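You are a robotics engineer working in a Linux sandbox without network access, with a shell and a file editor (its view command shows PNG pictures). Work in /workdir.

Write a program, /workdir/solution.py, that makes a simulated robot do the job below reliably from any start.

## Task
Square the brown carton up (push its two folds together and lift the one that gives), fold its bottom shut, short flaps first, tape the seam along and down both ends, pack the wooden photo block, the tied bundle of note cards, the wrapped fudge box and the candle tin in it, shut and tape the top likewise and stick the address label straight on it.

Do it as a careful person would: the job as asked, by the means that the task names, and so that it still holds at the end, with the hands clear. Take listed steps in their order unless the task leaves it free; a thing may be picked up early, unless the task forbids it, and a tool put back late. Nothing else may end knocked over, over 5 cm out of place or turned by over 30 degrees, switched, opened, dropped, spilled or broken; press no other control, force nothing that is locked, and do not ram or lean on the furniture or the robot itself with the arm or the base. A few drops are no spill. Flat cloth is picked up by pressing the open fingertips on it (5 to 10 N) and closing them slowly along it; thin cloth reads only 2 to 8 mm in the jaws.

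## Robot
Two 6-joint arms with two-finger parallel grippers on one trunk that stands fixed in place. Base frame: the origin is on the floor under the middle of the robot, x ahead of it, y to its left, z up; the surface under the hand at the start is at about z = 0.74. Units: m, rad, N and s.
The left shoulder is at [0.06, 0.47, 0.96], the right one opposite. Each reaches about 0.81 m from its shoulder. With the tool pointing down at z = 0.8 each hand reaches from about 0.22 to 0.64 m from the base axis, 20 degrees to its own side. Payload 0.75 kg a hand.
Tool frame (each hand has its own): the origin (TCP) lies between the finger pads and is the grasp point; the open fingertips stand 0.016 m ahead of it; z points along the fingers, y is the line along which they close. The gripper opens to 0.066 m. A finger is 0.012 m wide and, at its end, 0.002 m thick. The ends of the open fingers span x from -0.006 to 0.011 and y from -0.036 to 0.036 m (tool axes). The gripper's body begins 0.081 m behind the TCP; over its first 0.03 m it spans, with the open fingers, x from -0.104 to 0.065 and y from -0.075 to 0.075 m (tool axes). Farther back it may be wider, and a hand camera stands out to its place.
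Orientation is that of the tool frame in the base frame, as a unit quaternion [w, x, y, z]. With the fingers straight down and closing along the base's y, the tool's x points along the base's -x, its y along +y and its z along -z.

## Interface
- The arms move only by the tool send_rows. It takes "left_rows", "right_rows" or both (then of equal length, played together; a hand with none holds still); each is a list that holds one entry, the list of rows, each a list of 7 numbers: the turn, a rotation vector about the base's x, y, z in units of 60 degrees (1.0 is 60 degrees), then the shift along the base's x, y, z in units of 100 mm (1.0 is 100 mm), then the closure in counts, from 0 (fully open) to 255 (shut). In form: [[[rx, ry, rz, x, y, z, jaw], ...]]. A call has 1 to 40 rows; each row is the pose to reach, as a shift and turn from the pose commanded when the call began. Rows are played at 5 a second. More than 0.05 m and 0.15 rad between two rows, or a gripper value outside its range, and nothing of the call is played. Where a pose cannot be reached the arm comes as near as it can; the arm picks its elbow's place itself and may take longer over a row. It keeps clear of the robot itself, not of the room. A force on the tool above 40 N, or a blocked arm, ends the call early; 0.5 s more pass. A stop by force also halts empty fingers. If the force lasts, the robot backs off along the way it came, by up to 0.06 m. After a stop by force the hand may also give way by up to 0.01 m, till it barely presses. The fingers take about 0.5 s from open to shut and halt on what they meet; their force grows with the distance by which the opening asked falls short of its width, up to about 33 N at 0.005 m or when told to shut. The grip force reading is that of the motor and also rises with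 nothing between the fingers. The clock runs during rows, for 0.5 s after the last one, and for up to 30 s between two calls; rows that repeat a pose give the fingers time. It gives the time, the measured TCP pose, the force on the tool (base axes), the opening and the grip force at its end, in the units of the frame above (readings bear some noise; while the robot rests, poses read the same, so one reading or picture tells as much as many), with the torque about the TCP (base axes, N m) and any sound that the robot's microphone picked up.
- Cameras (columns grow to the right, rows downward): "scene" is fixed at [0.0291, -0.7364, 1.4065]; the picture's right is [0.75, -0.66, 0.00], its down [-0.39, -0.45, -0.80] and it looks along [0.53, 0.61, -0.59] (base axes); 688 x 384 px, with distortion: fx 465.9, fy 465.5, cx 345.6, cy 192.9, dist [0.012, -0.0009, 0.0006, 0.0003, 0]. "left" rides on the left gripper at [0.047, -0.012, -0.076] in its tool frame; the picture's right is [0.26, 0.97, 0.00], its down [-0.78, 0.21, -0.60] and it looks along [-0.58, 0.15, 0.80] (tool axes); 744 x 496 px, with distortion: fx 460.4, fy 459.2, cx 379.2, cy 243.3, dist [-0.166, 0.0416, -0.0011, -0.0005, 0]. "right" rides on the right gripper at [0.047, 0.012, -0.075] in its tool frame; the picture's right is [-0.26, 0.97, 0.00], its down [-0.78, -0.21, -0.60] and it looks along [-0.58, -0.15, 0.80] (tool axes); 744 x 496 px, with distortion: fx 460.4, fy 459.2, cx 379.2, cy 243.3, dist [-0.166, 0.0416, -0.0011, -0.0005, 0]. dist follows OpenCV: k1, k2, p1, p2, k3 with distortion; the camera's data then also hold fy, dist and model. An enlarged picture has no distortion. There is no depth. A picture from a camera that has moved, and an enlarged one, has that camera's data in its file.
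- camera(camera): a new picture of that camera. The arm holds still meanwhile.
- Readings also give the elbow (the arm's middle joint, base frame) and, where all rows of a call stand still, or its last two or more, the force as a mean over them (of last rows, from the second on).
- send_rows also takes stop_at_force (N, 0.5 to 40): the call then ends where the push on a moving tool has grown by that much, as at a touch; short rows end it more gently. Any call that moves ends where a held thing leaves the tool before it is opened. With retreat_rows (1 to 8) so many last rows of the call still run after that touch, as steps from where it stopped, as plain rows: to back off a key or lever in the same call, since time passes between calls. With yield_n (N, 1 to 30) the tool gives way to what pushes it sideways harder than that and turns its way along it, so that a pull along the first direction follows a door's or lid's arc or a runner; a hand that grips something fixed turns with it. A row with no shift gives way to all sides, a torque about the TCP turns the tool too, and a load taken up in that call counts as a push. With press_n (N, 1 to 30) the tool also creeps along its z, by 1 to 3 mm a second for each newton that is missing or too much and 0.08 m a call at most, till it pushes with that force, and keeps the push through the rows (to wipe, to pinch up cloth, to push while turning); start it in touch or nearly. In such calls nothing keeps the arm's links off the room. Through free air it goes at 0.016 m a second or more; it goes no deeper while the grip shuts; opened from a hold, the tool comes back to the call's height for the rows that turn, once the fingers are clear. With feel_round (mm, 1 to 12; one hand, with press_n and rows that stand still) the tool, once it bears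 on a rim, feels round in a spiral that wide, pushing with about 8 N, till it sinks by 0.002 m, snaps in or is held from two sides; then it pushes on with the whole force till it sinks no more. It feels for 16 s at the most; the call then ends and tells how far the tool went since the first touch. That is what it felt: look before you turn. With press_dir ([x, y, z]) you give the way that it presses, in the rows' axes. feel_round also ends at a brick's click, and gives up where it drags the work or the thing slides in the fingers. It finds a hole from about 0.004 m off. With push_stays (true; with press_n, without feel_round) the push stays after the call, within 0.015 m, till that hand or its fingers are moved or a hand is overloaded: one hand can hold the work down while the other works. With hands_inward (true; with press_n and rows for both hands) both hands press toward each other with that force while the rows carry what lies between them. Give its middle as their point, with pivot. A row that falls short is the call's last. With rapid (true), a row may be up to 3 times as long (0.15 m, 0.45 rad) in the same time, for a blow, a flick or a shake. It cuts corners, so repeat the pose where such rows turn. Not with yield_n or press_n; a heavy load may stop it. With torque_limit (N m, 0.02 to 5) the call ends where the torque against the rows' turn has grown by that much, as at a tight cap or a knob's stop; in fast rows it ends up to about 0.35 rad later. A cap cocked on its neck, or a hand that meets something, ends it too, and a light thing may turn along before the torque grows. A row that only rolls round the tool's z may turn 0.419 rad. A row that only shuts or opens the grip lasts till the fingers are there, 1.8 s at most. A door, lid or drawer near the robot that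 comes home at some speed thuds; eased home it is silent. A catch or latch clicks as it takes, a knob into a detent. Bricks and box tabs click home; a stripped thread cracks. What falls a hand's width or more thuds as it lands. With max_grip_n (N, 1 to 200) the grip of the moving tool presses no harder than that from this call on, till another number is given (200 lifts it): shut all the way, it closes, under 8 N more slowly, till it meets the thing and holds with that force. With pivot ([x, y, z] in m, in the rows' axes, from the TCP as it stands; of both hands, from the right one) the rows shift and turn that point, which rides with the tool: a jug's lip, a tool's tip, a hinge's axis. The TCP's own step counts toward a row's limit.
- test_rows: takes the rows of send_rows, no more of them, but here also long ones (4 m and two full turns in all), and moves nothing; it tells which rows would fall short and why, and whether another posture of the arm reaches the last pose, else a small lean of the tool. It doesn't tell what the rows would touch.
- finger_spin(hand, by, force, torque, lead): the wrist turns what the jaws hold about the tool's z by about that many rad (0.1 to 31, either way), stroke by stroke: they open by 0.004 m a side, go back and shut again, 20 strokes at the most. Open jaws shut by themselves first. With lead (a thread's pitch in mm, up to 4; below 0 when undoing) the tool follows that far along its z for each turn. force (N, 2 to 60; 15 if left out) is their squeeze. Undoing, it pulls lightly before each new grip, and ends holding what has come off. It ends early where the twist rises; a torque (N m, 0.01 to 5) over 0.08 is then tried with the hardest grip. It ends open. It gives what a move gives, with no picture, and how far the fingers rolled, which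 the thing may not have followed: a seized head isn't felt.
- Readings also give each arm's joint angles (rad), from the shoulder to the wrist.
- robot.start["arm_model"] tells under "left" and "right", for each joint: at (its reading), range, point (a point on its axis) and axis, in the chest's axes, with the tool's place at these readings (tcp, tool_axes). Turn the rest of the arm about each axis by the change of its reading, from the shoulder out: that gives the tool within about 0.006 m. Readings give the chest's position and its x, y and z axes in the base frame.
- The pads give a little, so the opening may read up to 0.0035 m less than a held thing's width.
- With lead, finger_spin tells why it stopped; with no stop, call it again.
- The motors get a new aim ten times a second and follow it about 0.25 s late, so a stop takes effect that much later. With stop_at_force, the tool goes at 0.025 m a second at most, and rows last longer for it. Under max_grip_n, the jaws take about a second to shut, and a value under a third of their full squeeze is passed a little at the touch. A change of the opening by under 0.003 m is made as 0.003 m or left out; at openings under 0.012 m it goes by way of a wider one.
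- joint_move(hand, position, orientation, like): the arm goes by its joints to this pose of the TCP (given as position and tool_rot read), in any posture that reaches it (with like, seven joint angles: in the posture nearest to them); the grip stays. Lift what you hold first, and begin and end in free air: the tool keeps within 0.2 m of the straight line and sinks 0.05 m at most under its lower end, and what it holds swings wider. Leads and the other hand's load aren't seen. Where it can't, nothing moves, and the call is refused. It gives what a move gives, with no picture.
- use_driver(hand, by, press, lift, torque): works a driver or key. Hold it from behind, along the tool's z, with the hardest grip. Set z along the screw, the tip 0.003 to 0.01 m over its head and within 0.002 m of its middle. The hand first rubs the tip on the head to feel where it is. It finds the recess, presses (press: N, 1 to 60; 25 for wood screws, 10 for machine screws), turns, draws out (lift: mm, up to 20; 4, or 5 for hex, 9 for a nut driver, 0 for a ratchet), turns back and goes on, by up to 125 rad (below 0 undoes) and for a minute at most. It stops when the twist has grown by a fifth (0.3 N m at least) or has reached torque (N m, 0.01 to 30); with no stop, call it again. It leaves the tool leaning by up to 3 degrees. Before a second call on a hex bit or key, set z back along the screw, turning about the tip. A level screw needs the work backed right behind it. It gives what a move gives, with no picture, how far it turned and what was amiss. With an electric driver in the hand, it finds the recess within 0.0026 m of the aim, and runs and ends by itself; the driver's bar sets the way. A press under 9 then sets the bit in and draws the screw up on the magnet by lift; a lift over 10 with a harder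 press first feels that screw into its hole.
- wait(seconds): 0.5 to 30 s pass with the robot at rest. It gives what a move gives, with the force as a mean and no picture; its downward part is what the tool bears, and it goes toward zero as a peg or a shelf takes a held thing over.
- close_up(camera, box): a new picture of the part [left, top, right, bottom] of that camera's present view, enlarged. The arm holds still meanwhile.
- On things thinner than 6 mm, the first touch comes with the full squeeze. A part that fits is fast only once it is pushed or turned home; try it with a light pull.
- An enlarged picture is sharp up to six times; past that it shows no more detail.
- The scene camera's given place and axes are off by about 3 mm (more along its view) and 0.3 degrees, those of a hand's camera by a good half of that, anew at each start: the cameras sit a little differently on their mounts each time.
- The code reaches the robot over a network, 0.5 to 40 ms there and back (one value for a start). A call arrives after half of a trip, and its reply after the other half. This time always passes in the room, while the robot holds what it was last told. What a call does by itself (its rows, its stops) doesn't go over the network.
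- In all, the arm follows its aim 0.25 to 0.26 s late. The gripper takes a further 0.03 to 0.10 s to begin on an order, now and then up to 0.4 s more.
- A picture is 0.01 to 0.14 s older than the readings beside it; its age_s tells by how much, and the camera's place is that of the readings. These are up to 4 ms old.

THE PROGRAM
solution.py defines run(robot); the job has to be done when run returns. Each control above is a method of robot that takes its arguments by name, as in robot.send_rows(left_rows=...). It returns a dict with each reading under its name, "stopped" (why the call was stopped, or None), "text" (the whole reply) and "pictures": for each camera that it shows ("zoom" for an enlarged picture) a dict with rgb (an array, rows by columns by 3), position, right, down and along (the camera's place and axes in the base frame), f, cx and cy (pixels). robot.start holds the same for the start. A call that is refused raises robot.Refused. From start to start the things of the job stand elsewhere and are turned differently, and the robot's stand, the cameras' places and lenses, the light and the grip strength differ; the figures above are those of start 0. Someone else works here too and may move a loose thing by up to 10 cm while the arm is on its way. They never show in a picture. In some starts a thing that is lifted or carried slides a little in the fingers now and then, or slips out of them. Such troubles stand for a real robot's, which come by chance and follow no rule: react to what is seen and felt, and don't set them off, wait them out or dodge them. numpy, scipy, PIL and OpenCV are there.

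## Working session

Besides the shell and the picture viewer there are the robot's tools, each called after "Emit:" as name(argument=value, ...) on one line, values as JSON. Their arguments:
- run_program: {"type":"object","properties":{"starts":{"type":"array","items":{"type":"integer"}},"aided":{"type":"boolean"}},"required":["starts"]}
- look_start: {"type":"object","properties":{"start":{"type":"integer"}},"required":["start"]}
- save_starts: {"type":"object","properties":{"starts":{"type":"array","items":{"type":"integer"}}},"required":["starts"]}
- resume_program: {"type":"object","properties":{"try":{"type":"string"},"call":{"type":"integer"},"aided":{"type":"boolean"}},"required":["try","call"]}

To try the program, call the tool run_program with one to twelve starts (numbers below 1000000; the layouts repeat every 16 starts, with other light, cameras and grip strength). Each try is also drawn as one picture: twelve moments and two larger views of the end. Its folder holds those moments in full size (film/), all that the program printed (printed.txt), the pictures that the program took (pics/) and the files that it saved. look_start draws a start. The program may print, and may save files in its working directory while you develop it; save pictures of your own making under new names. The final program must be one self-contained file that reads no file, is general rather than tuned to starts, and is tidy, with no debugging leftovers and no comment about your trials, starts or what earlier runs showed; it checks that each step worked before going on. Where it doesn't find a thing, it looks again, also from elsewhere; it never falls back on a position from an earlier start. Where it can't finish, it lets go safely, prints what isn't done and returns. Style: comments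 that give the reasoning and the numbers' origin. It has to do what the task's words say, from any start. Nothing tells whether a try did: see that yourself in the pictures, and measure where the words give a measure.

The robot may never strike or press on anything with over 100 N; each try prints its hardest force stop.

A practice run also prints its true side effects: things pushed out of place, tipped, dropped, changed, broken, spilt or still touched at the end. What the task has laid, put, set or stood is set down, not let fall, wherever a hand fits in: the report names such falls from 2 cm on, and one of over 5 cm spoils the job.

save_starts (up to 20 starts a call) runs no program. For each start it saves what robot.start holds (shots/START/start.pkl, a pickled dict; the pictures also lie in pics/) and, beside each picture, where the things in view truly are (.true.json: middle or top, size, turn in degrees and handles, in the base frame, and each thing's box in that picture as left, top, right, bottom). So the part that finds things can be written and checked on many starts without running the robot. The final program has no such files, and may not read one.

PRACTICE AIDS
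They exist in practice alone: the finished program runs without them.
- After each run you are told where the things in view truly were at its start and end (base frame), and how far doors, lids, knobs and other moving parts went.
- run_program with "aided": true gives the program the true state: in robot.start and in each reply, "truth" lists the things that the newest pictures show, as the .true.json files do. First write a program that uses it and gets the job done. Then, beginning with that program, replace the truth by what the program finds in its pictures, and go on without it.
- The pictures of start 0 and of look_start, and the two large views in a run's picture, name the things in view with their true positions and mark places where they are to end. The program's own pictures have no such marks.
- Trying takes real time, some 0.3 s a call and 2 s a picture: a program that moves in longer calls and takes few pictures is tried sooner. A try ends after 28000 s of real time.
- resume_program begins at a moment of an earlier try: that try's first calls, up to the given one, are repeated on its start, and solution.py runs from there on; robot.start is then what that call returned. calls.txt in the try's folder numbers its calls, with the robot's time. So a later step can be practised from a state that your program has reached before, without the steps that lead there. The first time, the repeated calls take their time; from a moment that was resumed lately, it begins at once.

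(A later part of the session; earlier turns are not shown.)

```bash
cd /workdir; cat src/j_carton.py
```

```text
PUSH_LINE = -0.02  # the folds are pushed here, a little toward the bottom flaps, so that the hands end high enough
HOOK = vec(0, -OPEN / 2, TIP)  # the open right hand works with this fingertip


def at_left_fold(x, z):
    return hand_at((x, PUSH_LINE, z), -30, 0, -X)


def at_right_fold(x, z):
    """The lean lifts the other finger 19 mm, clear of the carton."""
    return hand_at((x, PUSH_LINE, z), 17, 0, -X) @ pose((0, OPEN / 2, 0))


def diagonal(corner):
    """The distance between the two folds when the walls meet at this angle (degrees)."""
    return math.sqrt(0.2 ** 2 + 0.14 ** 2 + 2 * 0.2 * 0.14 * math.cos(corner * DEG))


def by_the_folds(stance, extra=0.005, hook=OPEN / 2):
    """Both tool poses that hold the open carton between the fingertips, by its two folds.

    A stance is: the corner's angle; the middle's x, y, z; the diagonal's yaw and slope; the roll about it; how far
    each hand leans off it within the carton's section; how far both lean along the folds. Angles are in degrees.
    """
    corner, x, y, z, *angles = stance
    yaw, slope, roll, lean_left, lean_right, rise = np.multiply(angles, DEG)
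    M = pose((x, y, z), rot_z(yaw) @ rot_y(-slope) @ rot_x(-roll))
    half = (diagonal(corner) + extra) / 2
    left, right = (M @ at_tip(side * half * X, rot_y(-side * lean) @ rot_z(-side * rise) @ aim(-side * X, side * Z))
                   for side, lean in ((-1, lean_left), (1, lean_right)))
    return left, right @ pose((0, hook, 0))


OVERBENT = 133  # held at this angle, the corners spring back to a little over square


def standing(corner, x, y, yaw, height=0.0):
    """The stance with the carton standing on its top flaps, or that much higher."""
    return vec(corner, x, y, TABLE + 0.118 - PUSH_LINE + height, yaw, 0, 90, 0, 0, 8)


def standing_up(spot):
    """The stances from just off the table to upright above it.

    Only its own spring keeps the carton between the fingertips. That fades while the creases rest, so they are bent
    on all the way. It stays just over the table, where it can't roll, until the hands are end-on to its folds.
    """
    x, y, yaw = spot[0], spot[1] + 0.02, spot[3] / DEG
    return [vec(62, x, y, TABLE + 0.092, -90, 0, 0, 50, 45, 0), vec(76, x, y, TABLE + 0.108, -90, 0, 0, 14, 14, 0),
            vec(80, x, y, TABLE + 0.195, -90, 0, 20, 8, 8, 0), standing(86, x, y, -90, 0.057), standing(92, x, y, yaw, 0.04)]


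def box_in_stance(stance):
    box = Box((0, 0, 0), RIM_BOTTOM_UP)
    box.corner = stance[0] * DEG
    box.place = vec(stance[1], stance[2], stance[4] * DEG - box.to_fold)
    return box


def squaring_sweep(bench, spot):
    F, stances = on_table(*spot[:3]), standing_up(spot)
    stances += [standing(corner, *stances[-1][[1, 2, 4]]) for corner in (OVERBENT, 65)]
    pairs = [(F @ at_left_fold(-0.184, 0), F @ at_right_fold(0.184, 0)),
             (F @ at_left_fold(-0.17, 0), F @ at_right_fold(0.11, 0.115))]
    pairs += [by_the_folds(a + (b - a) * s) for a, b in zip(stances, stances[1:]) for s in (0, 0.5, 1)]
    hands = [hand for left, right in pairs for hand in (Hand(bench.left, left), Hand(bench.right, right, OPEN))]
    return Sweep(hands, put(bench.flat.parts, F) + bench.solids(map(box_in_stance, stances[-2:])))


def choose_flat_spot(bench):
    """x, y and yaw of the flat carton, and the yaw of its diagonal once it stands."""
    options = [(2 * abs(x - bench.front - 0.13) + (y + 0.3) + abs(turn) / 200 + abs(yaw + 75) / 300, (x, y, (turn - 90) * DEG, yaw * DEG))
               for x in bench.front + vec(0.11, 0.13, 0.15, 0.17) for y in np.arange(-0.3, -0.04, 0.02)
               for turn in (-10, 0, 10) for yaw in (-85, -75, -65)]
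    return choose(options, lambda spot: squaring_sweep(bench, spot).merit(bench.fixtures()), "squaring the carton")


def see_flat(bench):
    middle = bench.flat.T[:3, 3]
    bench.confirm(bench.flat, bench.view([bench.right], bench.flat, middle, vec(-0.25, -0.1, 1), 0.38))


def drag_flat(bench):
    """Press the open fingertips on the flat carton, which gapes to 0.011 m, and draw it to where both hands get at it."""
    flat, arm, place = bench.flat, bench.right, bench.spots["flat"][:3]
    if not is_at(flat, place):
        holds = [(lean / 100, [Hand(arm, hand_at((0, 0, 0.0105), 0, -lean, closing), OPEN)])
                 for lean in (0, 10, 20) for closing in (X, -X)]
        (hand,), stations = plan_shove(bench, flat, place, holds)
        bench.park(bench.left)
        see_flat(bench)
        bench.travel(arm, shifted(flat.T @ hand.T, 0.04 * Z), jaw=OPEN)
        arm.push = -13 * Z
        bench.go(arm, flat.T @ hand.T, step=0.01)
        # The push sets the fingers down some millimetres off, and a short drag would be used up by that.
        shove(bench, flat, [hand._replace(T=inv(flat.T) @ shifted(arm.goal, arm.lag * (X + Y)))], stations)
        bench.settle(arm, within=0.003, tries=1)
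        arm.push = np.zeros(3)
        bench.shift(arm, 0.05 * Z)
    see_flat(bench)
    if not is_at(flat, place, 1.5):
        raise Failed("the flat carton doesn't follow the fingers")


def lift_fold(bench):
    """Push the folds together. The right one gives: it is led up along its arc till the walls stand at 55 degrees."""
    left, right, F = bench.left, bench.right, bench.flat.T
    bench.travel(left, F @ at_left_fold(-0.182, 0.06), jaw=SHUT)
    bench.travel(right, F @ at_right_fold(0.182, 0.06), jaw=OPEN)
    bench.both(F @ at_left_fold(-0.182, 0.001), F @ at_right_fold(0.182, 0.005), step=0.01)
    # Only a push on the upper of the two layers lifts the fold, so the height is felt right here.
    bench.feel(right, -Z)
    level = apply(right.pose, HOOK)[2] - TABLE + 0.0078
    bench.go(right, F @ at_right_fold(0.182, level + 0.008), step=0.008)
    bench.go(right, F @ at_right_fold(0.182, level), step=0.008)
    bench.settle(right, within=0.0005)
    bench.both(F @ at_left_fold(-0.172, 0.001), F @ at_right_fold(0.168, level), step=0.004)
    right.push_at = HOOK
    left.push, right.push = F[:3, :3] @ vec(22, 0, -2), F[:3, :3] @ vec(-22, 0, 0)
    bench.both(left.goal, right.goal)
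    crease = apply(inv(F), left.tip)[0] + 0.2015  # between the long wall, which stays down, and the one that rises
    for start, end, force in ((2, 10, 22), (10, 20, 14), (20, 35, 8), (35, 55, 3)):
        middle = (start + end) / 2 * DEG
        right.push = -force * F[:3, :3] @ vec(math.cos(middle), 0, math.sin(middle))
        left.push = F[:3, :3] @ vec(force * math.cos(middle), 0, -2)
        arc = [F @ at_right_fold(crease + 0.138 * math.cos(a), CARD + 0.138 * math.sin(a))
               for a in np.linspace(start, end, (end - start) // 3 + 1)[1:] * DEG]
        bench.play({left: [left.goal], right: arc})
    left.push = right.push = np.zeros(3)


def change_stance(bench, a, b, hands, steps=14):
    """hands(stance) gives both tool poses."""
    pairs = [hands(a + (b - a) * s) for s in np.linspace(0, 1, steps + 1)[1:]]
    bench.play(dict(zip(bench.arms, zip(*pairs))))


def overbend(bench, stance, hands, clear):
    """Squeeze the standing carton along its diagonal, let the creases yield, and go back to the angle `clear`."""
    bent = np.r_[OVERBENT, stance[1:]]
    change_stance(bench, stance, bent, hands)
    bench.call("wait", seconds=6)
    change_stance(bench, bent, np.r_[clear, stance[1:]], hands)
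    bench.both(*(shifted(arm.goal, 0.15 * Z) for arm in bench.arms))


def open_carton(bench):
    """Open the carton, stand it bottom up and bend its corners."""
    left, right, spot = bench.left, bench.right, bench.spots["flat"]
    make_room(bench, squaring_sweep(bench, spot))
    bench.attempt(drag_flat)
    lift_fold(bench)
    a, b = left.tip, apply(right.pose, HOOK)
    way = unit(b - a)
    hands = functools.partial(by_the_folds, extra=np.linalg.norm(b - a) - diagonal(55))
    slope = math.asin(way[2]) / DEG
    stances = [vec(55, *(a + b) / 2, math.atan2(way[1], way[0]) / DEG, slope, 0, 60 + slope, 73 - slope, 0)]
    stances += standing_up(spot)
    for a, b in zip(stances, stances[1:]):
        change_stance(bench, a, b, hands)
    # The carton may have slid down between the fingertips, so the hands sink only until it stands.
    stance, free = stances[-1], left.lag[2] + right.lag[2]
    for _ in range(5):
        stance = stance + np.r_[2, 0, 0, -0.008, np.zeros(6)]
        bench.both(*hands(stance))
        if left.lag[2] + right.lag[2] - free > 0.011:
            break
    overbend(bench, stance, hands, 65)
    right.push_at = vec(0, 0, TIP)
    lying, bench.flat.place, bench.box = bench.flat.place, None, box_in_stance(np.r_[92, stance[1:]])
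    try:
        bench.see_box(0.04)
    except Failed:
        bench.flat.place, bench.box = lying, None
        raise


def astride(stance):
    """Both hands end-on to the folds, with a fingertip 0.01 m to either side. A sharper edge goes deeper between them."""
    return by_the_folds(stance, -2 * np.interp(stance[0], (45, 90, OVERBENT), (0.016, 0.005, -0.0015)), 0)


def true_up(bench):
    """Bend the corners again unless they stand a little over square; they creep back by some 3 degrees more."""
    box = bench.box
    if box.corner < 91 * DEG:
        stance = standing(box.corner / DEG, *box.place[:2], (box.place[2] + box.to_fold) / DEG)
        outside = [T @ pose(-0.025 * Z) for T in astride(stance)]
        for arm, T in zip(bench.arms, outside):
            bench.travel(arm, shifted(T, 0.05 * Z), jaw=0.02)
        bench.both(*outside)
        bench.settle(*bench.arms)
        bench.both(*astride(stance), step=0.008)
        overbend(bench, stance, astride, 55)
        bench.box = box_in_stance(np.r_[92, stance[1:]])
        bench.see_box()
        if bench.box.corner < 89.5 * DEG:
            raise Failed("the carton springs back out of square")


def square_up(bench):
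    bench.attempt(open_carton, tries=2)
    bench.attempt(true_up)


def pull_box(bench, place):
    """Pinch the right short flap, which stands up, and slide the box to a place."""
    box, arm = bench.box, bench.right
    if not is_at(box, place):
        slant = box.flaps[1] / DEG
        x, z = beside_flap(LONG, box.rim - 0.004, slant, 0.04, 0)
        holds = [(abs(lean - 10) / 100, [Hand(arm, hand_at((x, 0, z), -slant, -lean, closing), 0.04)])
                 for lean in (0, 10, 20) for closing in (X, -X)]
        (hand,), stations = plan_shove(bench, box, place, holds)
        bench.park(bench.left)
        bench.travel(arm, shifted(box.T @ hand.T, 0.06 * Z), jaw=0.04)
        bench.go(arm, box.T @ hand.T, step=0.015)
        bench.grip(arm, SHUT, max_grip_n=200)
        if 0.0007 < arm.width < 0.007:
            shove(bench, box, [hand], stations)
        bench.grip(arm, 0.03)
        bench.shift(arm, 0.06 * Z)
        bench.see_box(loose=(0, 1))
    if not is_at(box, place):
        raise Failed("the box doesn't follow the fingers")


# The flaps' angles, and the pushes that their creases take there at 0.05 m out.
SHORT_FOLD = [(0, 6), (16, 8), (33, 8), (50, 9), (67, 9), (84, 8), (98, 7), (110, 6), (122, 6), (134, 6), (145, 6), (155, 6)]
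LONG_FOLD = [(-55, 5), (-45, 5), (-33, 6), (-20, 6), (-5, 6), (10, 6), (25, 8), (40, 9), (55, 10), (68, 9), (80, 8), (90, 6)]
SPREADING = [(0, -5), (-13, -7), (-26, -7), (-39, -7), (-52, -7), (-65, -7), (-78, -7), (-90, -6), (-98, -6), (-105, -5)]


def beside_flap(crease, rim, angle, out, off):
    """How far from the box's middle and how high a point lies that is `out` along a flap and `off` outside it."""
    a = angle * DEG
    return crease - out * math.sin(a) + off * math.cos(a), rim + out * math.cos(a) + off * math.sin(a)


def on_short_flap(rim, side, angle):
    """The hands stand upright in the end, with just room for both; the camera is kept off the long flap."""
    x, z = beside_flap(0.098, rim - 0.004, angle, np.interp(angle, (45, 90, 140), (0.056, 0.042, 0.04)), 0.006)
    return hand_at((side * x, 0.015, z), side * np.interp(angle, (0, 90, 130, 150), (40, 30, 16, 8)), -6, -X)


def on_long_flap(rim, side, angle):
    """The left hand has the far flap. A flap that is spread wide is taken by its edge, with the finger's flank."""
    y, z = beside_flap(0.069, rim, angle, np.interp(angle, (-70, -25), (0.062, 0.055)), np.interp(angle, (-70, -25), (0.018, 0.006)))
    return hand_at((side * np.interp(angle, (50, 90), (0, 0.008)), -side * y, z), side * 35, -side * 33, side * Y)


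def in_long_flap(rim, side, angle):
    y, z = beside_flap(0.069, rim, angle, 0.052, -0.006)
    return hand_at((0, -side * y, z), side * np.interp(angle, (-90, 0), (10, 24)), side * np.interp(angle, (-90, 0), (-10, 0)), -side * Y)


OFF_FLAP = pose(-0.07 * Z)  # the hands come and go along their own axes, which lean away from the flaps


def flap_sweep(bench, box, on_flap, angles):
    """The hands come at the first of the angles."""
    hands = [Hand(arm, box.T @ on_flap(box.rim, side, a)) for a in angles for arm, side in zip(bench.arms, (-1, 1))]
    return Sweep(hands + [hand._replace(T=hand.T @ OFF_FLAP) for hand in hands[:2]], box.solids + [FOOT.moved(box.T)])


def turn_flaps(bench, on_flap, outward, start, stages, back):
    """Both hands turn two facing flaps at once, so that the box stays put, and hold them till the creases yield.

    `outward` points to the right hand's flap; the stages are (angle, push) pairs, a row each. They are played in one
    quick go: an open box that is squeezed end to end for some seconds creeps out of square and slips away.
    """
    B, rim, sides = bench.box.T, bench.box.rim, dict(zip(bench.arms, (-1, 1)))

    def arc(stages):
        paths = {arm: [arm.goal] for arm in sides}
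        for (arm, side), (a, _) in itertools.product(sides.items(), stages):
            T = B @ on_flap(rim, side, a)
            paths[arm].append(T if arm.ease(T) > 0 else paths[arm][-1])  # at the end of its reach a hand stays
        paths = {arm: path[1:] for arm, path in paths.items()}
        pushes = {arm: [-push * B[:3, :3] @ (side * outward * math.cos(a * DEG) + Z * math.sin(a * DEG))
                        for a, push in stages] for arm, side in sides.items()}
        bench.play(paths, pushes=pushes)

    for arm, side in sides.items():
        bench.travel(arm, B @ on_flap(rim, side, start) @ OFF_FLAP, jaw=SHUT)
    bench.both(*(B @ on_flap(rim, side, start) for side in sides.values()), step=0.015)
    # Up to where the flaps stand there is nothing to push yet.
    arc([(a, push * np.clip(abs(a - start) / 30 - 0.4, 0, 1)) for a, push in stages if (a - start) * push > 0])
    bench.call("wait", seconds=6)
    arc([(a, 0) for a in np.linspace(stages[-1][0], back, 11)[1:]])
    bench.both(*(arm.goal @ OFF_FLAP for arm in sides))


def fold_short_flaps(bench):
    """A crease keeps about 0.6 of the angle at which it was held, so the flaps are pushed well into the box."""
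    box = bench.box
    turn_flaps(bench, on_short_flap, X, box.flaps[:2].min() / DEG - 16, SHORT_FOLD, 60)
    box.flaps[:2] = 89 * DEG
    bench.see_box(loose=(0, 1))
    if box.flaps[:2].min() < 84 * DEG:
        raise Failed("the short flaps spring back")


def fold_long_flaps(bench):
    """These can't go past flat, so they come back to about 50 degrees: far enough to be pressed shut from above."""
    box = bench.box
    turn_flaps(bench, on_long_flap, -Y, box.flaps[2:].min() / DEG - 15, LONG_FOLD, 30)
    box.flaps[2:] = 50 * DEG
    bench.see_box(loose=(2, 3))
    if box.flaps[2:].min() < 38 * DEG:
        raise Failed("the long flaps spring back")


def spread_long_flaps(bench):
    """The hand's camera and bracket need the room when it reaches to the box's floor."""
    box = bench.box
    pull_box(bench, bench.spots["work"])
    turn_flaps(bench, in_long_flap, -Y, box.flaps[2:].max() / DEG + 12, SPREADING, -30)
    box.flaps[2:] = -60 * DEG
    bench.see_box(loose=(2, 3))
    if box.flaps[2:].max() > -42 * DEG:
        raise Failed("the long flaps don't stay open")


def clamp(bench, hands, out, push):
    """Close in on the box from opposite sides, the right hand from the direction `out`. All is in the box's axes."""
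    B = bench.box.T
    for hand, side in zip(hands, (-1, 1)):
        bench.travel(hand.arm, B @ shifted(hand.T, 0.018 * side * out + 0.05 * Z), jaw=hand.width)
    for off, step in ((0.018, 0.02), (0.004, 0.007)):
        bench.both(*(B @ shifted(hand.T, off * side * out) for hand, side in zip(hands, (-1, 1))), step=step)
    bench.left.push, bench.right.push = push * B[:3, :3] @ out, -push * B[:3, :3] @ out
    bench.both(*(B @ hand.T for hand in hands), step=0.002)


def unclamp(bench):
    out = unit(bench.left.push)
    bench.left.push = bench.right.push = np.zeros(3)
    for d, step in ((0.002 * out, 0.002), (0.016 * out, 0.008)):
        bench.both(shifted(bench.left.goal, -d), shifted(bench.right.goal, d), step=step)
    bench.both(*(shifted(arm.goal, 0.06 * Z) for arm in bench.arms))


def at_corner(box, out, tilt, camera):
    """An open hand that straddles an upright edge of the shut box from the direction `out`, a fingertip on either wall."""
    between = np.sign(out) * (vec(LONG, WIDE, 0) + CARD / 2 - OPEN / 2 * np.abs(out[[1, 0, 2]]))
    way = -out * math.cos(tilt * DEG) - Z * math.sin(tilt * DEG)
    return at_tip(between + 0.005 * out + (box.top - 0.024) * Z, aim(way, camera * cross(Z, out)))


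def corner_holds(bench, box):
    """Pairs (cost, hands) that cage the box by opposite corners, for a finger's back finds no grip on card."""
    return [(abs(60 - tilt) / 100 + (45 - abs(angle)) / 100,
             [Hand(arm, at_corner(box, side * heading(angle * DEG), tilt, camera), OPEN)
              for arm, side, camera in zip(bench.arms, (-1, 1), cameras)])
            for angle in (-45, -30, 30, 45) for tilt in (50, 60, 72) for cameras in itertools.product((-1, 1), repeat=2)]


def slide_box(bench, place):
    """Slide the shut box between both hands."""
    box = bench.box
    for _ in range(4):
        if is_at(box, place):
            return
        hands, stations = plan_stage(bench, box, place, corner_holds(bench, box))
        clamp(bench, hands, -unit(hands[1].T[:3, 2] * (X + Y)), 3)
        shove(bench, box, hands, stations)
        unclamp(bench)
        bench.see_box()
    if not is_at(box, place):
        raise Failed("the box doesn't follow the hands")


def caging_merit(bench, box):
    return max(Sweep(hand._replace(T=box.T @ hand.T) for hand in hands).merit(bench.fixtures())
               for _, hands in corner_holds(bench, box))


# Turning over: the hands' height, the roll about the line between them, and their tilt, which keeps the brackets
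# and then the cameras off the table. The box's corners swing 0.127 m from that line.
TURNING = [(0.105, 0, 8), (0.145, 0, 5), (0.145, 90, 0), (0.145, 180, -5), (0.08, 180, -8), (0.064, 180, -8)]


def turning_hands(place, height, roll, tilt):
    """Both hands with the fingertips end-on against the end walls."""
    M = on_table(*place, height) @ pose(R=rot_x(roll * DEG))
    return [M @ at_tip(side * (LONG + CARD / 2) * X, aim(-vec(side * math.cos(tilt * DEG), 0, math.sin(tilt * DEG)), side * Y))
            for side in (-1, 1)]


def turning_sweep(bench, place):
    B, hands = on_table(*place), []
    for stage in TURNING + [(0.145, 45, 3), (0.145, 135, -3)]:
        for arm, side, T in zip(bench.arms, (-1, 1), turning_hands(place, *stage)):
            hands += [Hand(arm, shifted(T, off * side * B[:3, 0]), OPEN) for off in (0, 0.02)]
    return Sweep(hands, [block(-LONG, LONG, -WIDE - 0.015, WIDE + 0.015, 0, 0.06).moved(B),
                         block(-LONG, LONG, -0.127, 0.127, 0.06, 0.23).moved(B)])


def turn_over(bench):
    """Take the box between both hands by its end walls, roll it half a turn and set it on its taped bottom."""
    bench.see_wares()
    bench.attempt(slide_box, bench.spots["turn"])
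    box = bench.box
    make_room(bench, turning_sweep(bench, box.place))
    # One hand shut and one open make three points, which all bear however the hands are skewed.
    holds = [inv(box.T) @ T for T in turning_hands(box.place, *TURNING[0])]
    clamp(bench, list(map(Hand, bench.arms, holds, (SHUT, OPEN))), X, 11)
    for a, b in zip(TURNING, TURNING[1:]):
        stages = np.linspace(a, b, 15 if a[1] != b[1] else 7)[1:]
        bench.play(dict(zip(bench.arms, zip(*(turning_hands(box.place, *stage) for stage in stages)))))
    bench.box = Box(box.place, RIM_UPRIGHT)
    unclamp(bench)
    bench.see_box(loose=range(4))
```

```bash
cd /workdir; cat src/x_dev.py; cat dall.sh; for r in runs/102_start*; do echo $r; grep -E "RETRY|FAILED|END" $r/out.txt | cut -c1-200; done
```

```text
import pickle, builtins, os, time, traceback, sys
np.set_printoptions(suppress=True,precision=4,linewidth=200)
_LOG=open('out.txt','w')
def print(*a): builtins.print(*a,file=_LOG,flush=True)
RESUME=None; STOP=99; main=None; SPY=True
_D=None
class _P(pickle.Pickler):
    def persistent_id(s,o): return o.__name__ if isinstance(o,type) and globals().get(o.__name__) is o and o.__module__=='<run_path>' else None
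class _U(pickle.Unpickler):
    def persistent_load(s,n): return globals()[n]
def where(n=2):
    f=sys._getframe(1); names=[]
    while f:
        c=f.f_code.co_name
        if c not in('call','play','go','both','shift','grip','swing','look','placed','attempt','where','check','accept','_accept','_baccept','recover','travel','run','picture') and not c.startswith(('<','_')) and f.f_code.co_filename==where.__code__.co_filename: names.append(c)
        f=f.f_back
    return '<'.join(names[:n])
TRUE={'photo block':'wooden photo block','note cards':'tied bundle of note cards','fudge box':'wrapped fudge box','candle tin':'candle tin','tape gun':'red tape gun','address label':'address label'}
def true_place(d,name):
    t=d.truth.get(TRUE.get(name))
    if name=='box':
        t=d.truth.get('brown carton inside')
        return t and vec(*t['top'][:2],t['yaw']*DEG)
    if not t: return None
    T=pose(t['centre'],rot_z(t['yaw']*DEG))
    if name=='tape gun': T=T@pose((0.1455,-0.0475,0))
    if name=='address label': T=T@pose(R=rot_z(math.pi/2))
    return place_of(T)
def _err(name,p):
    t=true_place(_D,name)
    return '' if t is None else f' err {np.round((p[:2]-t[:2])*1e3,1)} {wrap(p[2]-t[2],math.pi)/DEG:.1f}'
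def flapstate(d):
    return ' '.join(''.join(w[0] for w in k[13:].replace(' flap','').split())+f"={t['now']:.0f}" for k,t in sorted(d.truth.items()) if 'now' in t and 'carton' in k and abs(t['now'])>1.5 and k[13:] not in('back wall','right wall'))
_ta,_ba=Thing.accept,Box.accept
def _accept(s,fit,colour):
    ok=_ta(s,fit,colour); print(f'[{_D.n}]   {"saw" if ok else "NOT"} {s.name} {np.round(fit.p*(1,1,1/DEG),3)} sup {fit.support:.2f} col {colour:.2f}{_err(s.name,fit.p)} @{where(3)}'); return ok
def _baccept(s,fit):
    ok=_ba(s,fit); print(f'[{_D.n}]   {"saw" if ok else "NOT"} box {np.round(fit.p[:2],3)} {np.round(fit.p[2:]/DEG)} sup {fit.support:.2f}{_err("box",fit.p)} | {flapstate(_D)} @{where(3)}'); return ok
Thing.accept,Box.accept=_accept,_baccept
class Dev(Bench):
    def __init__(s,robot):
        s.n=0; s.truth={}; s.now={}; s.log=[]; s.last=robot.start; s.mem={}; s.k=0; s.t=0; s.said=None
        Bench.__init__(s,robot); s.note(robot.start)
    def note(s,r):
        if r.get('truth'): s.now={t['name']:t for t in r['truth']}; s.truth.update(s.now)
    def call(s,name,**kw):
        s.n+=1
        try: r=Bench.call(s,name,**kw)
        except Failed as e: print(f'[{s.n}] REFUSED {name} {e} @{where()}'); raise
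        s.last=r; s.note(r)
        ex=[l for l in r['text'].split('\n') if not l.startswith(('left_','right_','chest','time','left joints','right joints','stops so far'))]
        if ex and name not in('camera','close_up'):
            key=(ex[0][:10],where())
            if key!=s.said or 'snap' in ex[0]: print(f'[{s.n}] !',[e[:260] for e in ex],'@',where())
            s.said=key
        if 'time' in r: s.t=r['time']
        s.log.append((s.n,name,where(3),{k:v for k,v in kw.items() if 'rows' not in k},[(a.pose,a.goal,a.force,a.width) for a in s.arms],r.get('truth')))
        return r
    def recover(s,why): print(f'[{s.n}] RETRY: {why}'); Bench.recover(s,why)
    def hold(s,arm,thing,*a): print(f'[{s.n}]   {arm.side} holds {thing.name} w={arm.width}'); Bench.hold(s,arm,thing,*a)
    def placed(s,view,source):
        v=Bench.placed(s,view,source); d=dict(v.__dict__); d['arm']=source and source.side; d['truth']=s.now; d['mount']=source and source.mount
        d['hands']=[(a.q.copy(),a.width) for a in s.arms]; d['where']=where(3); d['poses']=[a.pose for a in s.arms]
        d['box']=s.box and (s.box.state,s.box.rim); d['grey']=source and s.grey.get(source.side); d['table']=TABLE
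        d['rgb']=cv2.imencode('.png',v.rgb)[1]; os.makedirs('views',exist_ok=True); pickle.dump(d,open(f'views/{s.n:04d}.pkl','wb')); return v
    def show(s,a,tag='',F=np.eye(4)):
        e=rotvec(a.pose[:3,:3]@a.goal[:3,:3].T)/DEG
        print(f"[{s.n}] {tag} {a.side[0]} tip={np.round(apply(inv(F),a.tip),4)} lag={np.round(a.lag@F[:3,:3]*1000,1)} rot={np.round(e,1)} F={np.round(a.force@F[:3,:3],1)} w={a.width}")
    def mark(s,name):
        st={k:v for k,v in s.__dict__.items() if k not in('robot','log','last')}
        os.makedirs('marks',exist_ok=True); f=open(f'marks/{name}.pkl','wb'); _P(f).dump(st); f.close(); print('== mark',name,'call',s.n,'t',round(s.t))
    def spy(s,tag=''):
        v=s.look(None); t=true_place(s,'box'); print(f'[{s.n}] spy',tag,t is not None and np.round(t*(1,1,1/DEG),3),flapstate(s)); return v
_sg=see_gun
def see_gun(d):
    _sg(d); print(f'[{d.n}]   gun roller off {np.round((GUN_GRIP-d.right.grasp)[:3,3]*1e3,1)} w={d.right.width}')
def upgrade(d):
    for old,new in zip(d.wares+[d.flat,d.gun,d.label],wares()+[flat_carton(),tape_gun(),address_label()]):
        place=old.place; old.__dict__.update(new.__dict__); old.place=place
def steps(d,stop=99):
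    acts=[a for _,acts in STEPS for a in acts]
    while d.k<min(stop,len(acts)):
        t0=time.process_time(); a=acts[d.k]; a(d); d.k+=1
        if a is plan_spots: print('   ',{k:np.round(np.multiply(v,(1,1,1/DEG,1/DEG)[:len(v)]),3).tolist() for k,v in d.spots.items()},d.front,d.edge)
        if SPY and d.k>3: d.spy()
        print(f'   {a.__name__} done, cpu {time.process_time()-t0:.0f}'); d.mark(d.k)
def run(robot):
    global _D
    if RESUME:
        c=[_U(open(f'/workdir/runs/{r}/marks/{m}.pkl','rb')).load() for r,m in (RESUME if isinstance(RESUME,list) else [RESUME])]
        d=Dev.__new__(Dev); d.__dict__.update(min(c,key=lambda st:abs(st['t']-robot.start.get('time',0))+1e3*np.linalg.norm(st['left'].read[:3,3]-robot.start.get('left_position',0)))); d.robot=robot; d.log=[]; d.last=robot.start; d.said=None
        if d.box and not hasattr(d.box,'taped'): d.box.taped=False
        upgrade(d)
    else: d=Dev(robot)
    _D=d
    try:
        if main: main(d,d.left,d.right)
        else: steps(d,STOP)
        print('END')
    except Exception as e: print(f'[{d.n}] FAILED',repr(e),[f'{f.name}:{f.lineno}' for f in traceback.extract_tb(e.__traceback__)][2:])
    finally: pickle.dump(d.log,open('log.pkl','wb'))
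def turned(T, axis, angle, about):
    R = rot(axis, angle)
    return pose(about + R @ (T[:3, 3] - about), R @ T[:3, :3])
#!/bin/bash
# dry run of many layouts in two processes
export OMP_NUM_THREADS=1 OPENBLAS_NUM_THREADS=1; cd /workdir
A=(); B=(); i=0; for n in "$@"; do if (( i%2 )); then B+=($n); else A+=($n); fi; i=$((i+1)); done
OUT=v/a.png python3 dry.py ${A[@]} > v/a.txt 2>&1 &
OUT=v/b.png python3 dry.py ${B[@]} > v/b.txt 2>&1; wait; cat v/a.txt v/b.txt | grep -v "right box 0.00[0-3]  @pu" | cut -c1-220
runs/102_start67
[90] RETRY: a move ended early: stopped in row 1 (left hand): the held thing left the tool; the commanded pose is now the measured one
[149] RETRY: the note cards comes down on something
[180] RETRY: the note cards comes down on something
[622] RETRY: a move ended early: stopped in row 3 (right hand): the held thing left the tool; the commanded pose is now the measured one
[692] RETRY: a move ended early: stopped in row 4 (right hand): the held thing left the tool; the commanded pose is now the measured one
END
runs/102_start73
[346] RETRY: the tape isn't on the far end
[428] RETRY: the tape isn't on the far end
[967] RETRY: the tape isn't on the far end
END
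runs/102_start80
[90] FAILED Failed("the note cards can't be found") ['survey:1535']
runs/102_start81
[120] RETRY: a move ended early: stopped in row 8 (left hand): the held thing left the tool; the commanded pose is now the measured one
[180] RETRY: the flat carton keeps moving
[583] RETRY: the fudge box keeps moving
END
runs/102_start82
[88] RETRY: a move ended early: stopped in row 3 (left hand): the held thing left the tool; the commanded pose is now the measured one
[521] RETRY: a move ended early: stopped in row 4 (right hand): the held thing left the tool; the commanded pose is now the measured one
[817] RETRY: the box can't be made out
[822] RETRY: the tape gun keeps moving
[855] RETRY: the box can't be made out
[887] RETRY: the box can't be made out
[919] RETRY: the box can't be made out
[934] RETRY: the tape gun keeps moving
[963] FAILED Failed("the box can't be made out") ['tape_seam:2451', 'attempt:1501', 'tape_once:2444', 'lay_tape:2374', 'see_box:1459']
runs/102_start83
[141] RETRY: the note cards comes down on something
[187] RETRY: a move ended early: stopped in row 2 (right hand): the force on the tool passed its limit at 42 N (the readings are from after the stop); the commanded pose is now the measured one
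END
runs/102_start84
[345] RETRY: the tape isn't on the seam
[504] RETRY: the long flaps don't stay open
[524] RETRY: the long flaps don't stay open
END
runs/102_start85
END
runs/102_start86
[121] FAILED NoRoom('there is no room or reach for moving the note cards') ['square_up:1953', 'attempt:1501', 'open_carton:1901', 'make_room:1701', 'attempt:1501', 'move_aside:1683', 'move_ware:1649',
runs/102_start87
[90] FAILED Failed("the address label can't be found") ['survey:1535']
runs/102_start88
[303] RETRY: the tape isn't on the near end
END
runs/102_start89
END
```

```bash
cd /workdir; cat lib.py; cat dry.py; ls -t *.py | head -12; cat lg.py; cat fw.py
```

```text
import json,pickle,glob,os,sys,time
from PIL import Image
for _f in sorted(glob.glob('/workdir/src/[a-w]_*.py')): exec(compile(open(_f).read(),_f,'exec'))
np.set_printoptions(suppress=True,precision=4,linewidth=200)
def load(path):
    j=json.load(open(path.replace('.png','.json'))); j['rgb']=np.array(Image.open(path).convert('RGB')); return View(j)
def save(a,f='/workdir/v/m.png'): Image.fromarray(a).save(f)
class FakeRobot:
    def __init__(s,start): s.start=start
def fake_rig(n=0): return Rig(FakeRobot(pickle.load(open(f'/workdir/shots/{n}/start.pkl','rb'))))
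def tile(ims,cols,w=None,f='/workdir/v/m.png'):
    if w: ims=[cv2.resize(i,(w,int(i.shape[0]*w/i.shape[1])),interpolation=cv2.INTER_AREA) for i in ims]
    H=max(i.shape[0] for i in ims);W=max(i.shape[1] for i in ims); M=np.zeros((H*((len(ims)+cols-1)//cols),W*cols,3),np.uint8)
    for k,i in enumerate(ims): M[(k//cols)*H:(k//cols)*H+i.shape[0],(k%cols)*W:(k%cols)*W+i.shape[1]]=i if i.ndim==3 else i[...,None]
    save(M,f)
def views(run,rig=None):
    out=[]
    for f in sorted(glob.glob(f'/workdir/runs/{run}/views/*.pkl')):
        v=View.__new__(View); v.__dict__.update(pickle.load(open(f,'rb'))); v.rgb=cv2.imdecode(v.rgb,1); v.n=int(os.path.basename(f)[:4]); v.side=v.arm
        if v.arm:
            a=type('A',(),{})(); a.mount=v.mount; a.side=v.arm; v.arm=a
        out.append(v)
    return out
def last(): return sorted(os.listdir('/workdir/runs'))[-1]
def ortho(v,F,u0,u1,v0,v1,res=0.0005,grid=0.01):
    us=np.arange(u0,u1,res); vs=np.arange(v1,v0,-res)
    P=apply(F,np.stack(np.broadcast_arrays(us[None,:],vs[:,None],0.0),-1)); uv=v.project(P).astype(np.float32)
    im=cv2.remap(v.rgb,uv[...,0],uv[...,1],cv2.INTER_CUBIC)
    if grid:
        for a in np.arange(math.ceil(u0/grid),u1/grid):
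            for b in np.arange(math.ceil(v0/grid),v1/grid):
                big=a%5==0 and b%5==0; c=(int(round((a*grid-u0)/res)),int(round((v1-b*grid)/res))); cv2.circle(im,c,2 if big else 1,(0,255,0) if big else (0,255,255),-1)
                if big: cv2.putText(im,f'{a*grid*1000:.0f},{b*grid*1000:.0f}',(c[0]+2,c[1]-3),0,0.33,(0,255,0))
    return im
def overlay(v,parts,col=(0,255,0),im=None):
    im=v.rgb.copy() if im is None else im; eye=v.T[:3,3]
    for k,p in enumerate(parts):
        e=apply(p.T,p.edges(eye,0.006))
        if not len(e): continue
        keep=np.ones(len(e),bool)
        for j,q in enumerate(parts):
            if j!=k: keep&=~q.grown(-0.0005).hides(eye,e.mean(1))
        for a,b in v.project(e[keep]):
            if max(abs(a).max(),abs(b).max())<5000: cv2.line(im,tuple((a*16).astype(int)),tuple(((a+b)*8).astype(int)),col,1,cv2.LINE_AA,4)
    return im
def mark(run,k):
    class U(pickle.Unpickler):
        def persistent_load(s,n): return globals()[n]
    d=Bench.__new__(Bench); d.__dict__.update(U(open(f'/workdir/runs/{run}/marks/{k}.pkl','rb')).load())
    if d.box and not hasattr(d.box,'taped'): d.box.taped=False
    return d
# kinematic dry run over the stored layouts
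from lib import *
import traceback,builtins
db=pickle.load(open('/workdir/db.pkl','rb'))
def where():
    f=sys._getframe(); names=[]
    while f:
        if '/src/' in f.f_code.co_filename and f.f_code.co_filename[-11:] not in('rc/d_arm.py',): names.append(f'{f.f_code.co_name}:{f.f_lineno}')
        f=f.f_back
    return '<'.join([n for n in names if not n.startswith(('attempt','<'))][:3])
class Dry(Bench):
    verbose=False; calls=0; rows=0; pics=0; moves=0
    def call(s,name,**kw): s.calls+=1; s.heard='snap rip'; return {}
    def picture(s,arm,subject): s.pics+=1; return None
    def settle(s,*a,**k): pass
    def feel(s,arm,way,most=0): s.shift(arm,Z*(TABLE-min(apply(arm.goal,finger_skin(arm.jaw))[:,2])))
    def jump(s,arm,q): arm.flip=q[4]<0; arm.command(arm.chain.fk(q)); arm.q_read=arm.q_goal-arm.offset
    def hold(s,*a): s.moves+=1; Bench.hold(s,*a)
    def recover(s,why): print('   RETRY',why); Bench.recover(s,why)
    def play(s,paths,jaws=None,pushes=None,**kw):
        n=max(len(p) for p in paths.values()); s.calls+=1; s.rows+=n; worst={}; s.heard='snap rip'
        def note(k,v,lim,x=''):
            if v<lim and v<worst.get(k,(9,))[0]: worst[k]=(v,x)
        for a,j in (jaws or {}).items():
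            if a.thing is None:
                a.width=j
                if j==SHUT and 'max_grip_n' in kw:
                    ys=np.arange(-a.jaw/2,a.jaw/2,0.0005); P=apply(a.goal,np.c_[0*ys,ys,0*ys+0.008]); inside=np.min([q.distance(P) for q in s.solids(s.wares+[s.box])+(put(s.gun.parts,s.gun.T) if s.gun.place is not None else [])],axis=0)<0
                    a.width=inside.sum()*0.0005
            a.jaw=j
        for i in range(n):
            for a,p in paths.items():
                q0=a.q_goal; a.command(p[min(i,len(p)-1)]); q=a.q_goal; a.q_read=q-a.offset
                note(a.side+' jump',-np.abs(q-q0).max(),-0.4,np.round(q,2)); note(a.side+' ease',a.ease(a.goal,a.flip),0.04,np.round(q,2))
            for a in paths:
                P=a.skin(a.q,round(a.width,3)); w=where()
                note(a.side+' other arm',clearance(P,s.other(a).solids),0.008); note(a.side+' trunk',clearance(P,TRUNK),0.02); note(a.side+' backdrop',clearance(P,s.backdrop),0.008)
                if a.thing is not s.gun: note(a.side+' table',P[:,2].min()-TABLE,-0.004)
                if 'take_gun' not in w and 'return_gun' not in w: note(a.side+' gun',clearance(P,s.solids([s.gun])),0.008)
                if 'take_label' not in w: note(a.side+' feeder',clearance(P,s.solids([s.label])),0.006)
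                for t in s.wares:
                    if t.place is not None and np.linalg.norm(t.place[:2]-a.tip[:2])>0.02: note(a.side+' '+t.name,clearance(P,t.solids),0.003)
                if s.box and 'shove' not in w and 'turn_over' not in w:
                    Q=apply(a.goal,np.r_[HAND_SKIN,finger_skin(round(a.width,3),0.03)]); note(a.side+' box',clearance(Q,s.box.solids[:4] if 'flaps' in w or 'tape_seam' in w else s.box.solids),0.003)
        for k,(v,x) in worst.items():
            if (k,where()) not in s.said: s.said.add((k,where())); print(f'   {k} {v:.3f} {x} @{where()}')
import lib; lib.check_tape=lambda b:None
class _Fit:
    def __init__(s,pics,model,guess,*a): s.p=np.zeros(len(guess)); s.support=1
lib.Fit=_Fit
_pr=lib.plan_raising
def _pr2(b,box):
    r=_pr(b,box)
    if box is b.box: print('   raising',r)
    return r
lib.plan_raising=_pr2
Thing.find=lambda s,*a:(setattr(s,'place',vec(*a[1]+0.05,s.yaws[0]+0.6)) if s.name=='stuck label' else 0) or True; Thing.check=lambda s,*a,**k:True; Box.find=lambda s,*a,**k:True
_sl=lib.see_label
def _sl2(b):
    r=_sl(b); b.nl=getattr(b,'nl',0)+1; return r if b.nl>1 else None
lib.see_label=_sl2
def make(n,seed=None):
    b=Dry(FakeRobot(pickle.load(open(f'/workdir/shots/{n}/start.pkl','rb')))); L=db[n]; b.said=set(); rng=np.random.default_rng(n if seed is None else seed)
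    for a in b.arms:
        a.offset=rng.normal(0,1,6)*ARM_SPREAD[:6]; a.rest(); a.command(PARK[a.side]); a.q_read=a.q_goal-a.offset
    for t in b.wares+[b.flat,b.gun,b.label]:
        t.place=L[t.name].copy()
        if seed is not None: t.place+=rng.normal(0,1,3)*(0.003,0.003,0.02)
    b.wares[3].place[2]=0
    import lib
    vals=[L['front'],L['edge'],L['back']]; lib.straight_edge=lambda *a:(vals.pop(0),1); find_things(b,None,None)
    return b
def draw(b,title):
    im=np.full((220,400,3),255,np.uint8); S=340; px=lambda p:(int((0.43-p[1])*S),int((0.8-p[0])*S))
    cv2.rectangle(im,px((b.front,b.edge)),px((0.9,b.edge-1)),(200,200,200))
    for p in b.wanted[::2]: cv2.circle(im,px(p),0,(255,200,200))
    for t,col in [(w,(0,140,0)) for w in b.wares]+[(b.flat,(150,90,0)),(b.box,(150,90,0)),(b.gun,(255,0,0)),(b.label,(0,0,0))]:
        for q in b.solids([t]): cv2.polylines(im,[cv2.convexHull(np.array([px(p) for p in q.skin(0.01)]))],True,col,1,cv2.LINE_AA)
    cv2.putText(im,title,(5,15),0,0.5,(0,0,0)); return im
def one(n,seed=None,upto=99):
    b=make(n,seed); t0=time.time(); print('layout',n,flush=True); ims=[]
    try:
        for k,act in enumerate([a for _,acts in STEPS for a in acts][1:upto]):
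            act(b)
            if act is plan_spots: print('   ',{k:np.round(np.multiply(v,(1,1,1/DEG,1/DEG)[:len(v)]),3).tolist() for k,v in b.spots.items()})
            if act in(clear_table,square_up,turn_over,open_up): ims.append(draw(b,f'{n} {act.__name__}'))
    except Failed as e: print('   FAILED',e,[f'{f.name}:{f.lineno}' for f in traceback.extract_tb(e.__traceback__)][1:]); ims.append(draw(b,f'{n} FAILED'))
    print(f'    calls {b.calls} rows {b.rows} pics {b.pics} picks {b.moves} cpu {time.time()-t0:.0f}',flush=True)
    return (ims+[ims[-1]*0]*4)[:4]
if __name__=='__main__':
    ims=[]
    for a in sys.argv[1:]: ims+=one(int(a)%16,int(a) if int(a)>15 else None)
    tile(ims,4,f=os.environ.get('OUT','/workdir/v/m.png'))
solution.py
lat.py
dry.py
t9.py
t8.py
t7.py
fw3.py
df.py
ws.py
fw2.py
t6.py
legs.py
# print the log of a run: lg.py run from to [l|r] [x y yaw]
from lib import *
run=sys.argv[1] if sys.argv[1]!='-' else last(); a,b=int(sys.argv[2]),int(sys.argv[3]); sides=sys.argv[4] if len(sys.argv)>4 else 'lr'
B=np.eye(4) if len(sys.argv)<8 else on_table(float(sys.argv[5]),float(sys.argv[6]),float(sys.argv[7])*DEG)
for n,name,w,kw,arms,tr in pickle.load(open(f'runs/{run}/log.pkl','rb')):
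    if a<=n<=b:
        print(n,name[:4],w.split('<')[0],*[f"| {s} {np.round(apply(inv(B),tip_of(P))*1e3).astype(int)} lag {np.round((P-G)[:3,3]@B[:3,:3]*1e3).astype(int)} r{gap(P,G)[1]/DEG:.1f} F{np.round(F@B[:3,:3]).astype(int)} w{wd*1e3:.0f}" for s,(P,G,F,wd) in zip('lr',arms) if s in sides])
# true roller per call: fw.py run from to
from nw import *
if os.environ.get("GG"): exec(os.environ["GG"]); import nw; nw.GUN_GRIP=GUN_GRIP
run=sys.argv[1]; rng=[tuple(map(int,a.split('-'))) for a in sys.argv[2:]]
L=pickle.load(open(f'runs/{run}/log.pkl','rb')); txt=open(f'runs/{run}/out.txt').read(); snd={int(n):s for n,s in re.findall(r'\[(\d+)\] ! \[.heard: ([^\]]*)',txt)}
B=None
for n,name,w,kw,arms,tr in L:
    T={t['name']:t for t in tr or []}
    if 'brown carton inside' in T:
        t=T['brown carton inside']; y=t['yaw']*DEG
        if math.cos(y+50*DEG)<0: y+=math.pi
        B=pose((*t['top'][:2],0.909 if t['top'][2]>0.85 else 0.84),rot_z(y))
    if any(a<=n<=b for a,b in rng) and name=='send_rows' and 'red tape gun' in T:
        P,Gl,F,wd=arms[1]; G,r=true_gun(T['red tape gun'],P); G=inv(B)@G; nom=lambda A:np.round(apply(inv(B)@A@inv(GUN_GRIP),ROLLER)*1e3).astype(int)
        print(n,'true',np.round(apply(G,ROLLER)*1e3).astype(int),'hand',nom(P),'goal',nom(Gl),'sl',round(math.degrees(math.atan2(-G[0,0],-G[2,0]))),'turn',np.round(r[1:],1),f'w{wd*1e3:.1f}','F',np.round(F@B[:3,:3]).astype(int),'box',np.round(B[:2,3]*1e3).astype(int),snd.get(n,''))
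```

```bash
cd /workdir; sed -n 1,200p runs/102_start83/out.txt | awk '/^\[(1[0-9][0-9])\]/' | cut -c1-230; ls runs/102_start80/views | tr '\n' ' '
```

```text
[102]   left holds fudge box w=0.0498
[112]   saw photo block [  0.36   -0.029 -15.838] sup 0.90 col 0.59 err [-0.1 -0.6] -0.8 @confirm<pick_up<move_ware
[116]   left holds photo block w=0.0536
[130]   saw note cards [  0.474  -0.04  -47.854] sup 0.87 col 0.80 err [-1.1 -0.8] 0.1 @confirm<pick_up<move_ware
[133]   right holds note cards w=0.0528
[141] RETRY: the note cards comes down on something
[153]   saw candle tin [ 0.454  0.115 45.   ] sup 0.74 col 0.58 err [6.3 4.7] -16.0 @see_wares<clear_table<steps
[153]   saw note cards [  0.476  -0.034 -47.34 ] sup 0.80 col 0.50 err [1.7 2.7] 0.7 @see_wares<clear_table<steps
[153]   saw photo block [ 0.532  0.109 90.313] sup 0.90 col 0.55 err [-1.3 -0.1] 0.3 @see_wares<clear_table<steps
[153]   saw fudge box [ 0.292  0.108 90.358] sup 0.90 col 0.85 err [ 0.4 -0.4] 0.4 @see_wares<clear_table<steps
[159]   saw note cards [  0.473  -0.038 -48.04 ] sup 0.87 col 0.80 err [-0.7 -0.7] -0.0 @confirm<pick_up<move_ware
[164]   right holds note cards w=0.0526
[177]   saw candle tin [ 0.447  0.114 45.   ] sup 0.78 col 0.87 err [-0.6  3.6] -16.0 @see_wares<clear_table<steps
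[177]   saw note cards [0.488 0.043 0.022] sup 0.85 col 0.79 err [-1.   0.5] -1.0 @see_wares<clear_table<steps
[177]   saw photo block [ 0.531  0.11  90.485] sup 0.90 col 0.52 err [-1.5  0.5] 0.5 @see_wares<clear_table<steps
[177]   saw fudge box [ 0.292  0.108 90.339] sup 0.87 col 0.85 err [0.4 0.1] 0.3 @see_wares<clear_table<steps
[182] spy  [  0.288  -0.248 -85.   ] lw=2
[184]   saw flat carton [  0.335  -0.318 -84.099] sup 0.54 col 0.55 @confirm<see_flat<drag_flat
[187] ! ['stopped in row 2 (right hand): the force on the tool passed its limit at 42 N (the readings are from after the stop); the commanded pose is now the measured one'] @ shove<drag_flat
[187] RETRY: a move ended early: stopped in row 2 (right hand): the force on the tool passed its limit at 42 N (the readings are from after the stop); the commanded pose is now the measured one
[191]   saw candle tin [ 0.446  0.114 45.   ] sup 0.76 col 0.87 err [-1.7  3.9] -16.0 @see_wares<open_carton<square_up
[191]   saw note cards [0.489 0.043 0.468] sup 0.91 col 0.81 err [-0.3  0.7] -0.5 @see_wares<open_carton<square_up
[191]   saw photo block [ 0.532  0.11  90.637] sup 0.90 col 0.52 err [-1.1  0.7] 0.6 @see_wares<open_carton<square_up
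[191]   saw fudge box [ 0.292  0.108 90.228] sup 0.87 col 0.81 err [ 0.4 -0.1] 0.2 @see_wares<open_carton<square_up
[195]   saw flat carton [  0.339  -0.314 -85.403] sup 0.54 col 0.56 @confirm<see_flat<drag_flat
0005.pkl 0007.pkl 0009.pkl 0011.pkl 0013.pkl 0015.pkl 0017.pkl 0020.pkl 0022.pkl 0024.pkl 0026.pkl 0028.pkl 0030.pkl 0032.pkl 0034.pkl 0035.pkl 0036.pkl 0038.pkl 0040.pkl 0042.pkl 0047.pkl 0049.pkl 0052.pkl 0054.pkl 0057.pkl 0059.pkl 0061.pkl 0065.pkl 0067.pkl 0070.pkl 0072.pkl 0075.pkl 0077.pkl 0079.pkl 0082.pkl 0084.pkl 0087.pkl 0089.pkl 
```

```bash
cd /workdir; export OMP_NUM_THREADS=1 OPENBLAS_NUM_THREADS=1; python3 lg.py 102_start83 133 142 r; python3 lg.py 102_start83 184 200 r; sed -n 1,200p runs/102_start83/out.txt | grep -E "spots|'gun'" | cut -c1-300; python3 lg.py 102_start67 140 150 r;  python3 lg.py 102_start67 172 181 r
```

```text
133 send pick_up | r [474 -39 747] lag [ 0  1 -1] r0.4 F[-1  1  1] w53
134 send pick_up | r [473 -43 773] lag [-1 -3 -5] r0.8 F[ 3  4 -4] w53
135 send move_ware | r [469  13 814] lag [-1 -3 -3] r21.9 F[-5 -4 -1] w53
136 send move_ware | r [468  18 819] lag [-1  1  1] r0.1 F[-7 -6  1] w53
137 send move_ware | r [485  35 778] lag [-2 -1  0] r0.3 F[-8 -9 -1] w53
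138 send put_down | r [487  37 775] lag [1 1 5] r0.8 F[2 2 1] w53
139 send settle | r [486  36 770] lag [-1  0  0] r0.2 F[-6 -6  2] w53
140 send put_down | r [487  40 766] lag [1 4 7] r1.1 F[-5 -2  3] w53
141 send put_down | r [485  37 785] lag [-1  1 -4] r0.3 F[ 1  1 -4] w53
142 send empty_hands | r [432 -23 821] lag [-1  1 -3] r0.4 F[ 5  5 -2] w53
184 came view | r [ 285 -337 1014] lag [0 0 2] r0.4 F[2 2 2] w66
185 send drag_flat | r [ 333 -319  789] lag [-2 -1 -1] r0.2 F[-2 -1  1] w66
186 send drag_flat | r [ 327 -321  752] lag [-8 -3  2] r1.4 F[-9 -6 36] w65
187 send shove | r [ 332 -316  753] lag [-30 -34   2] r5.6 F[5 3 1] w66
188 join jump | r [ 331 -317  753] lag [0 0 0] r0.0 F[4 3 0] w66
189 join jump | r [ 339 -313  768] lag [-2 -1 -1] r0.1 F[ 2  1 -2] w66
190 send view | r [ 339 -313  768] lag [-1 -1  0] r0.2 F[ 2  0 -2] w66
191 came view | r [ 339 -313  768] lag [-1 -1  0] r0.2 F[ 2  0 -2] w66
192 send park | r [ 339 -313  769] lag [-1 -1  0] r0.2 F[ 1  1 -3] w66
193 send park | r [ 270 -581 1045] lag [ 0 -1  1] r0.3 F[ 1  0 -3] w66
194 send view | r [ 284 -340 1013] lag [0 0 2] r0.6 F[2 1 1] w66
195 came view | r [ 284 -340 1013] lag [0 0 2] r0.6 F[2 1 1] w66
196 send drag_flat | r [ 340 -314  789] lag [ 1  0 -1] r0.3 F[-4 -2  1] w66
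197 send drag_flat | r [ 332 -318  752] lag [-7 -4  2] r1.5 F[-8 -6 35] w64
198 send shove | r [ 361 -288  752] lag [-1 -4  2] r0.7 F[-9 -9 29] w64
199 send settle | r [ 362 -288  752] lag [-1 -4  2] r0.7 F[-11 -10  28] w64
200 send settle | r [ 363 -286  752] lag [ 0 -2  2] r0.5 F[-12 -10  31] w65
    {'gun': [0.653, -0.748, -0.502], 'flat': [0.37, -0.28, -90.0, -75.0], 'work': [0.36, -0.1, -50.0], 'turn': [0.375, -0.2, -90.0], 'pack': [0.39, -0.27, -50.0]} 0.24000000000000005 0.15200000000000008
   plan_spots done, cpu 17
140 send pick_up | r [473 -42 747] lag [-1 -2 -1] r0.5 F[-4 -4  3] w53
141 send pick_up | r [472 -43 773] lag [-2 -3 -5] r1.0 F[ 3  3 -4] w53
142 send move_ware | r [458 -60 786] lag [ 1 -2 -2] r0.5 F[ 6  6 -3] w52
143 send move_ware | r [471  13 816] lag [-1 -4 -2] r14.7 F[-5 -6  1] w52
144 send move_ware | r [470  18 819] lag [-2  1  1] r0.2 F[-6 -6  0] w52
145 send move_ware | r [488  35 778] lag [ 0 -1  0] r0.2 F[-9 -8  1] w52
146 send put_down | r [489  36 771] lag [1 0 1] r0.1 F[-6 -4  1] w52
147 send settle | r [489  37 770] lag [ 1  1 -1] r0.6 F[3 4 1] w52
148 send put_down | r [490  39 767] lag [1 3 8] r1.4 F[-2 -1  6] w52
149 send put_down | r [486  36 786] lag [-2  0 -3] r0.4 F[ 0  0 -5] w52
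150 send empty_hands | r [477  12 848] lag [-2  0 -2] r0.3 F[ 7  8 -1] w52
172 send pick_up | r [479 -38 748] lag [1 0 0] r0.5 F[0 1 3] w53
173 send pick_up | r [475 -43 769] lag [-2 -4 -9] r1.2 F[ 0  1 -3] w53
174 send move_ware | r [423 -97 816] lag [ 1 -1 -2] r0.4 F[ 5  4 -3] w53
175 send move_ware | r [487  31 781] lag [-1 -5  3] r14.4 F[-8 -8  0] w52
176 send move_ware | r [487  37 780] lag [-1  0  2] r0.4 F[-6 -5  0] w52
177 send put_down | r [488  37 772] lag [0 1 2] r0.4 F[-5 -4  1] w52
178 send settle | r [488  36 770] lag [-1  0  0] r0.2 F[-7 -8  1] w52
179 send put_down | r [490  39 767] lag [2 3 8] r0.9 F[-7 -5  5] w52
180 send put_down | r [488  37 787] lag [ 0  1 -2] r0.2 F[ 4  4 -3] w52
181 send empty_hands | r [436 -25 821] lag [ 0  0 -6] r0.3 F[ 6  5 -2] w52
```

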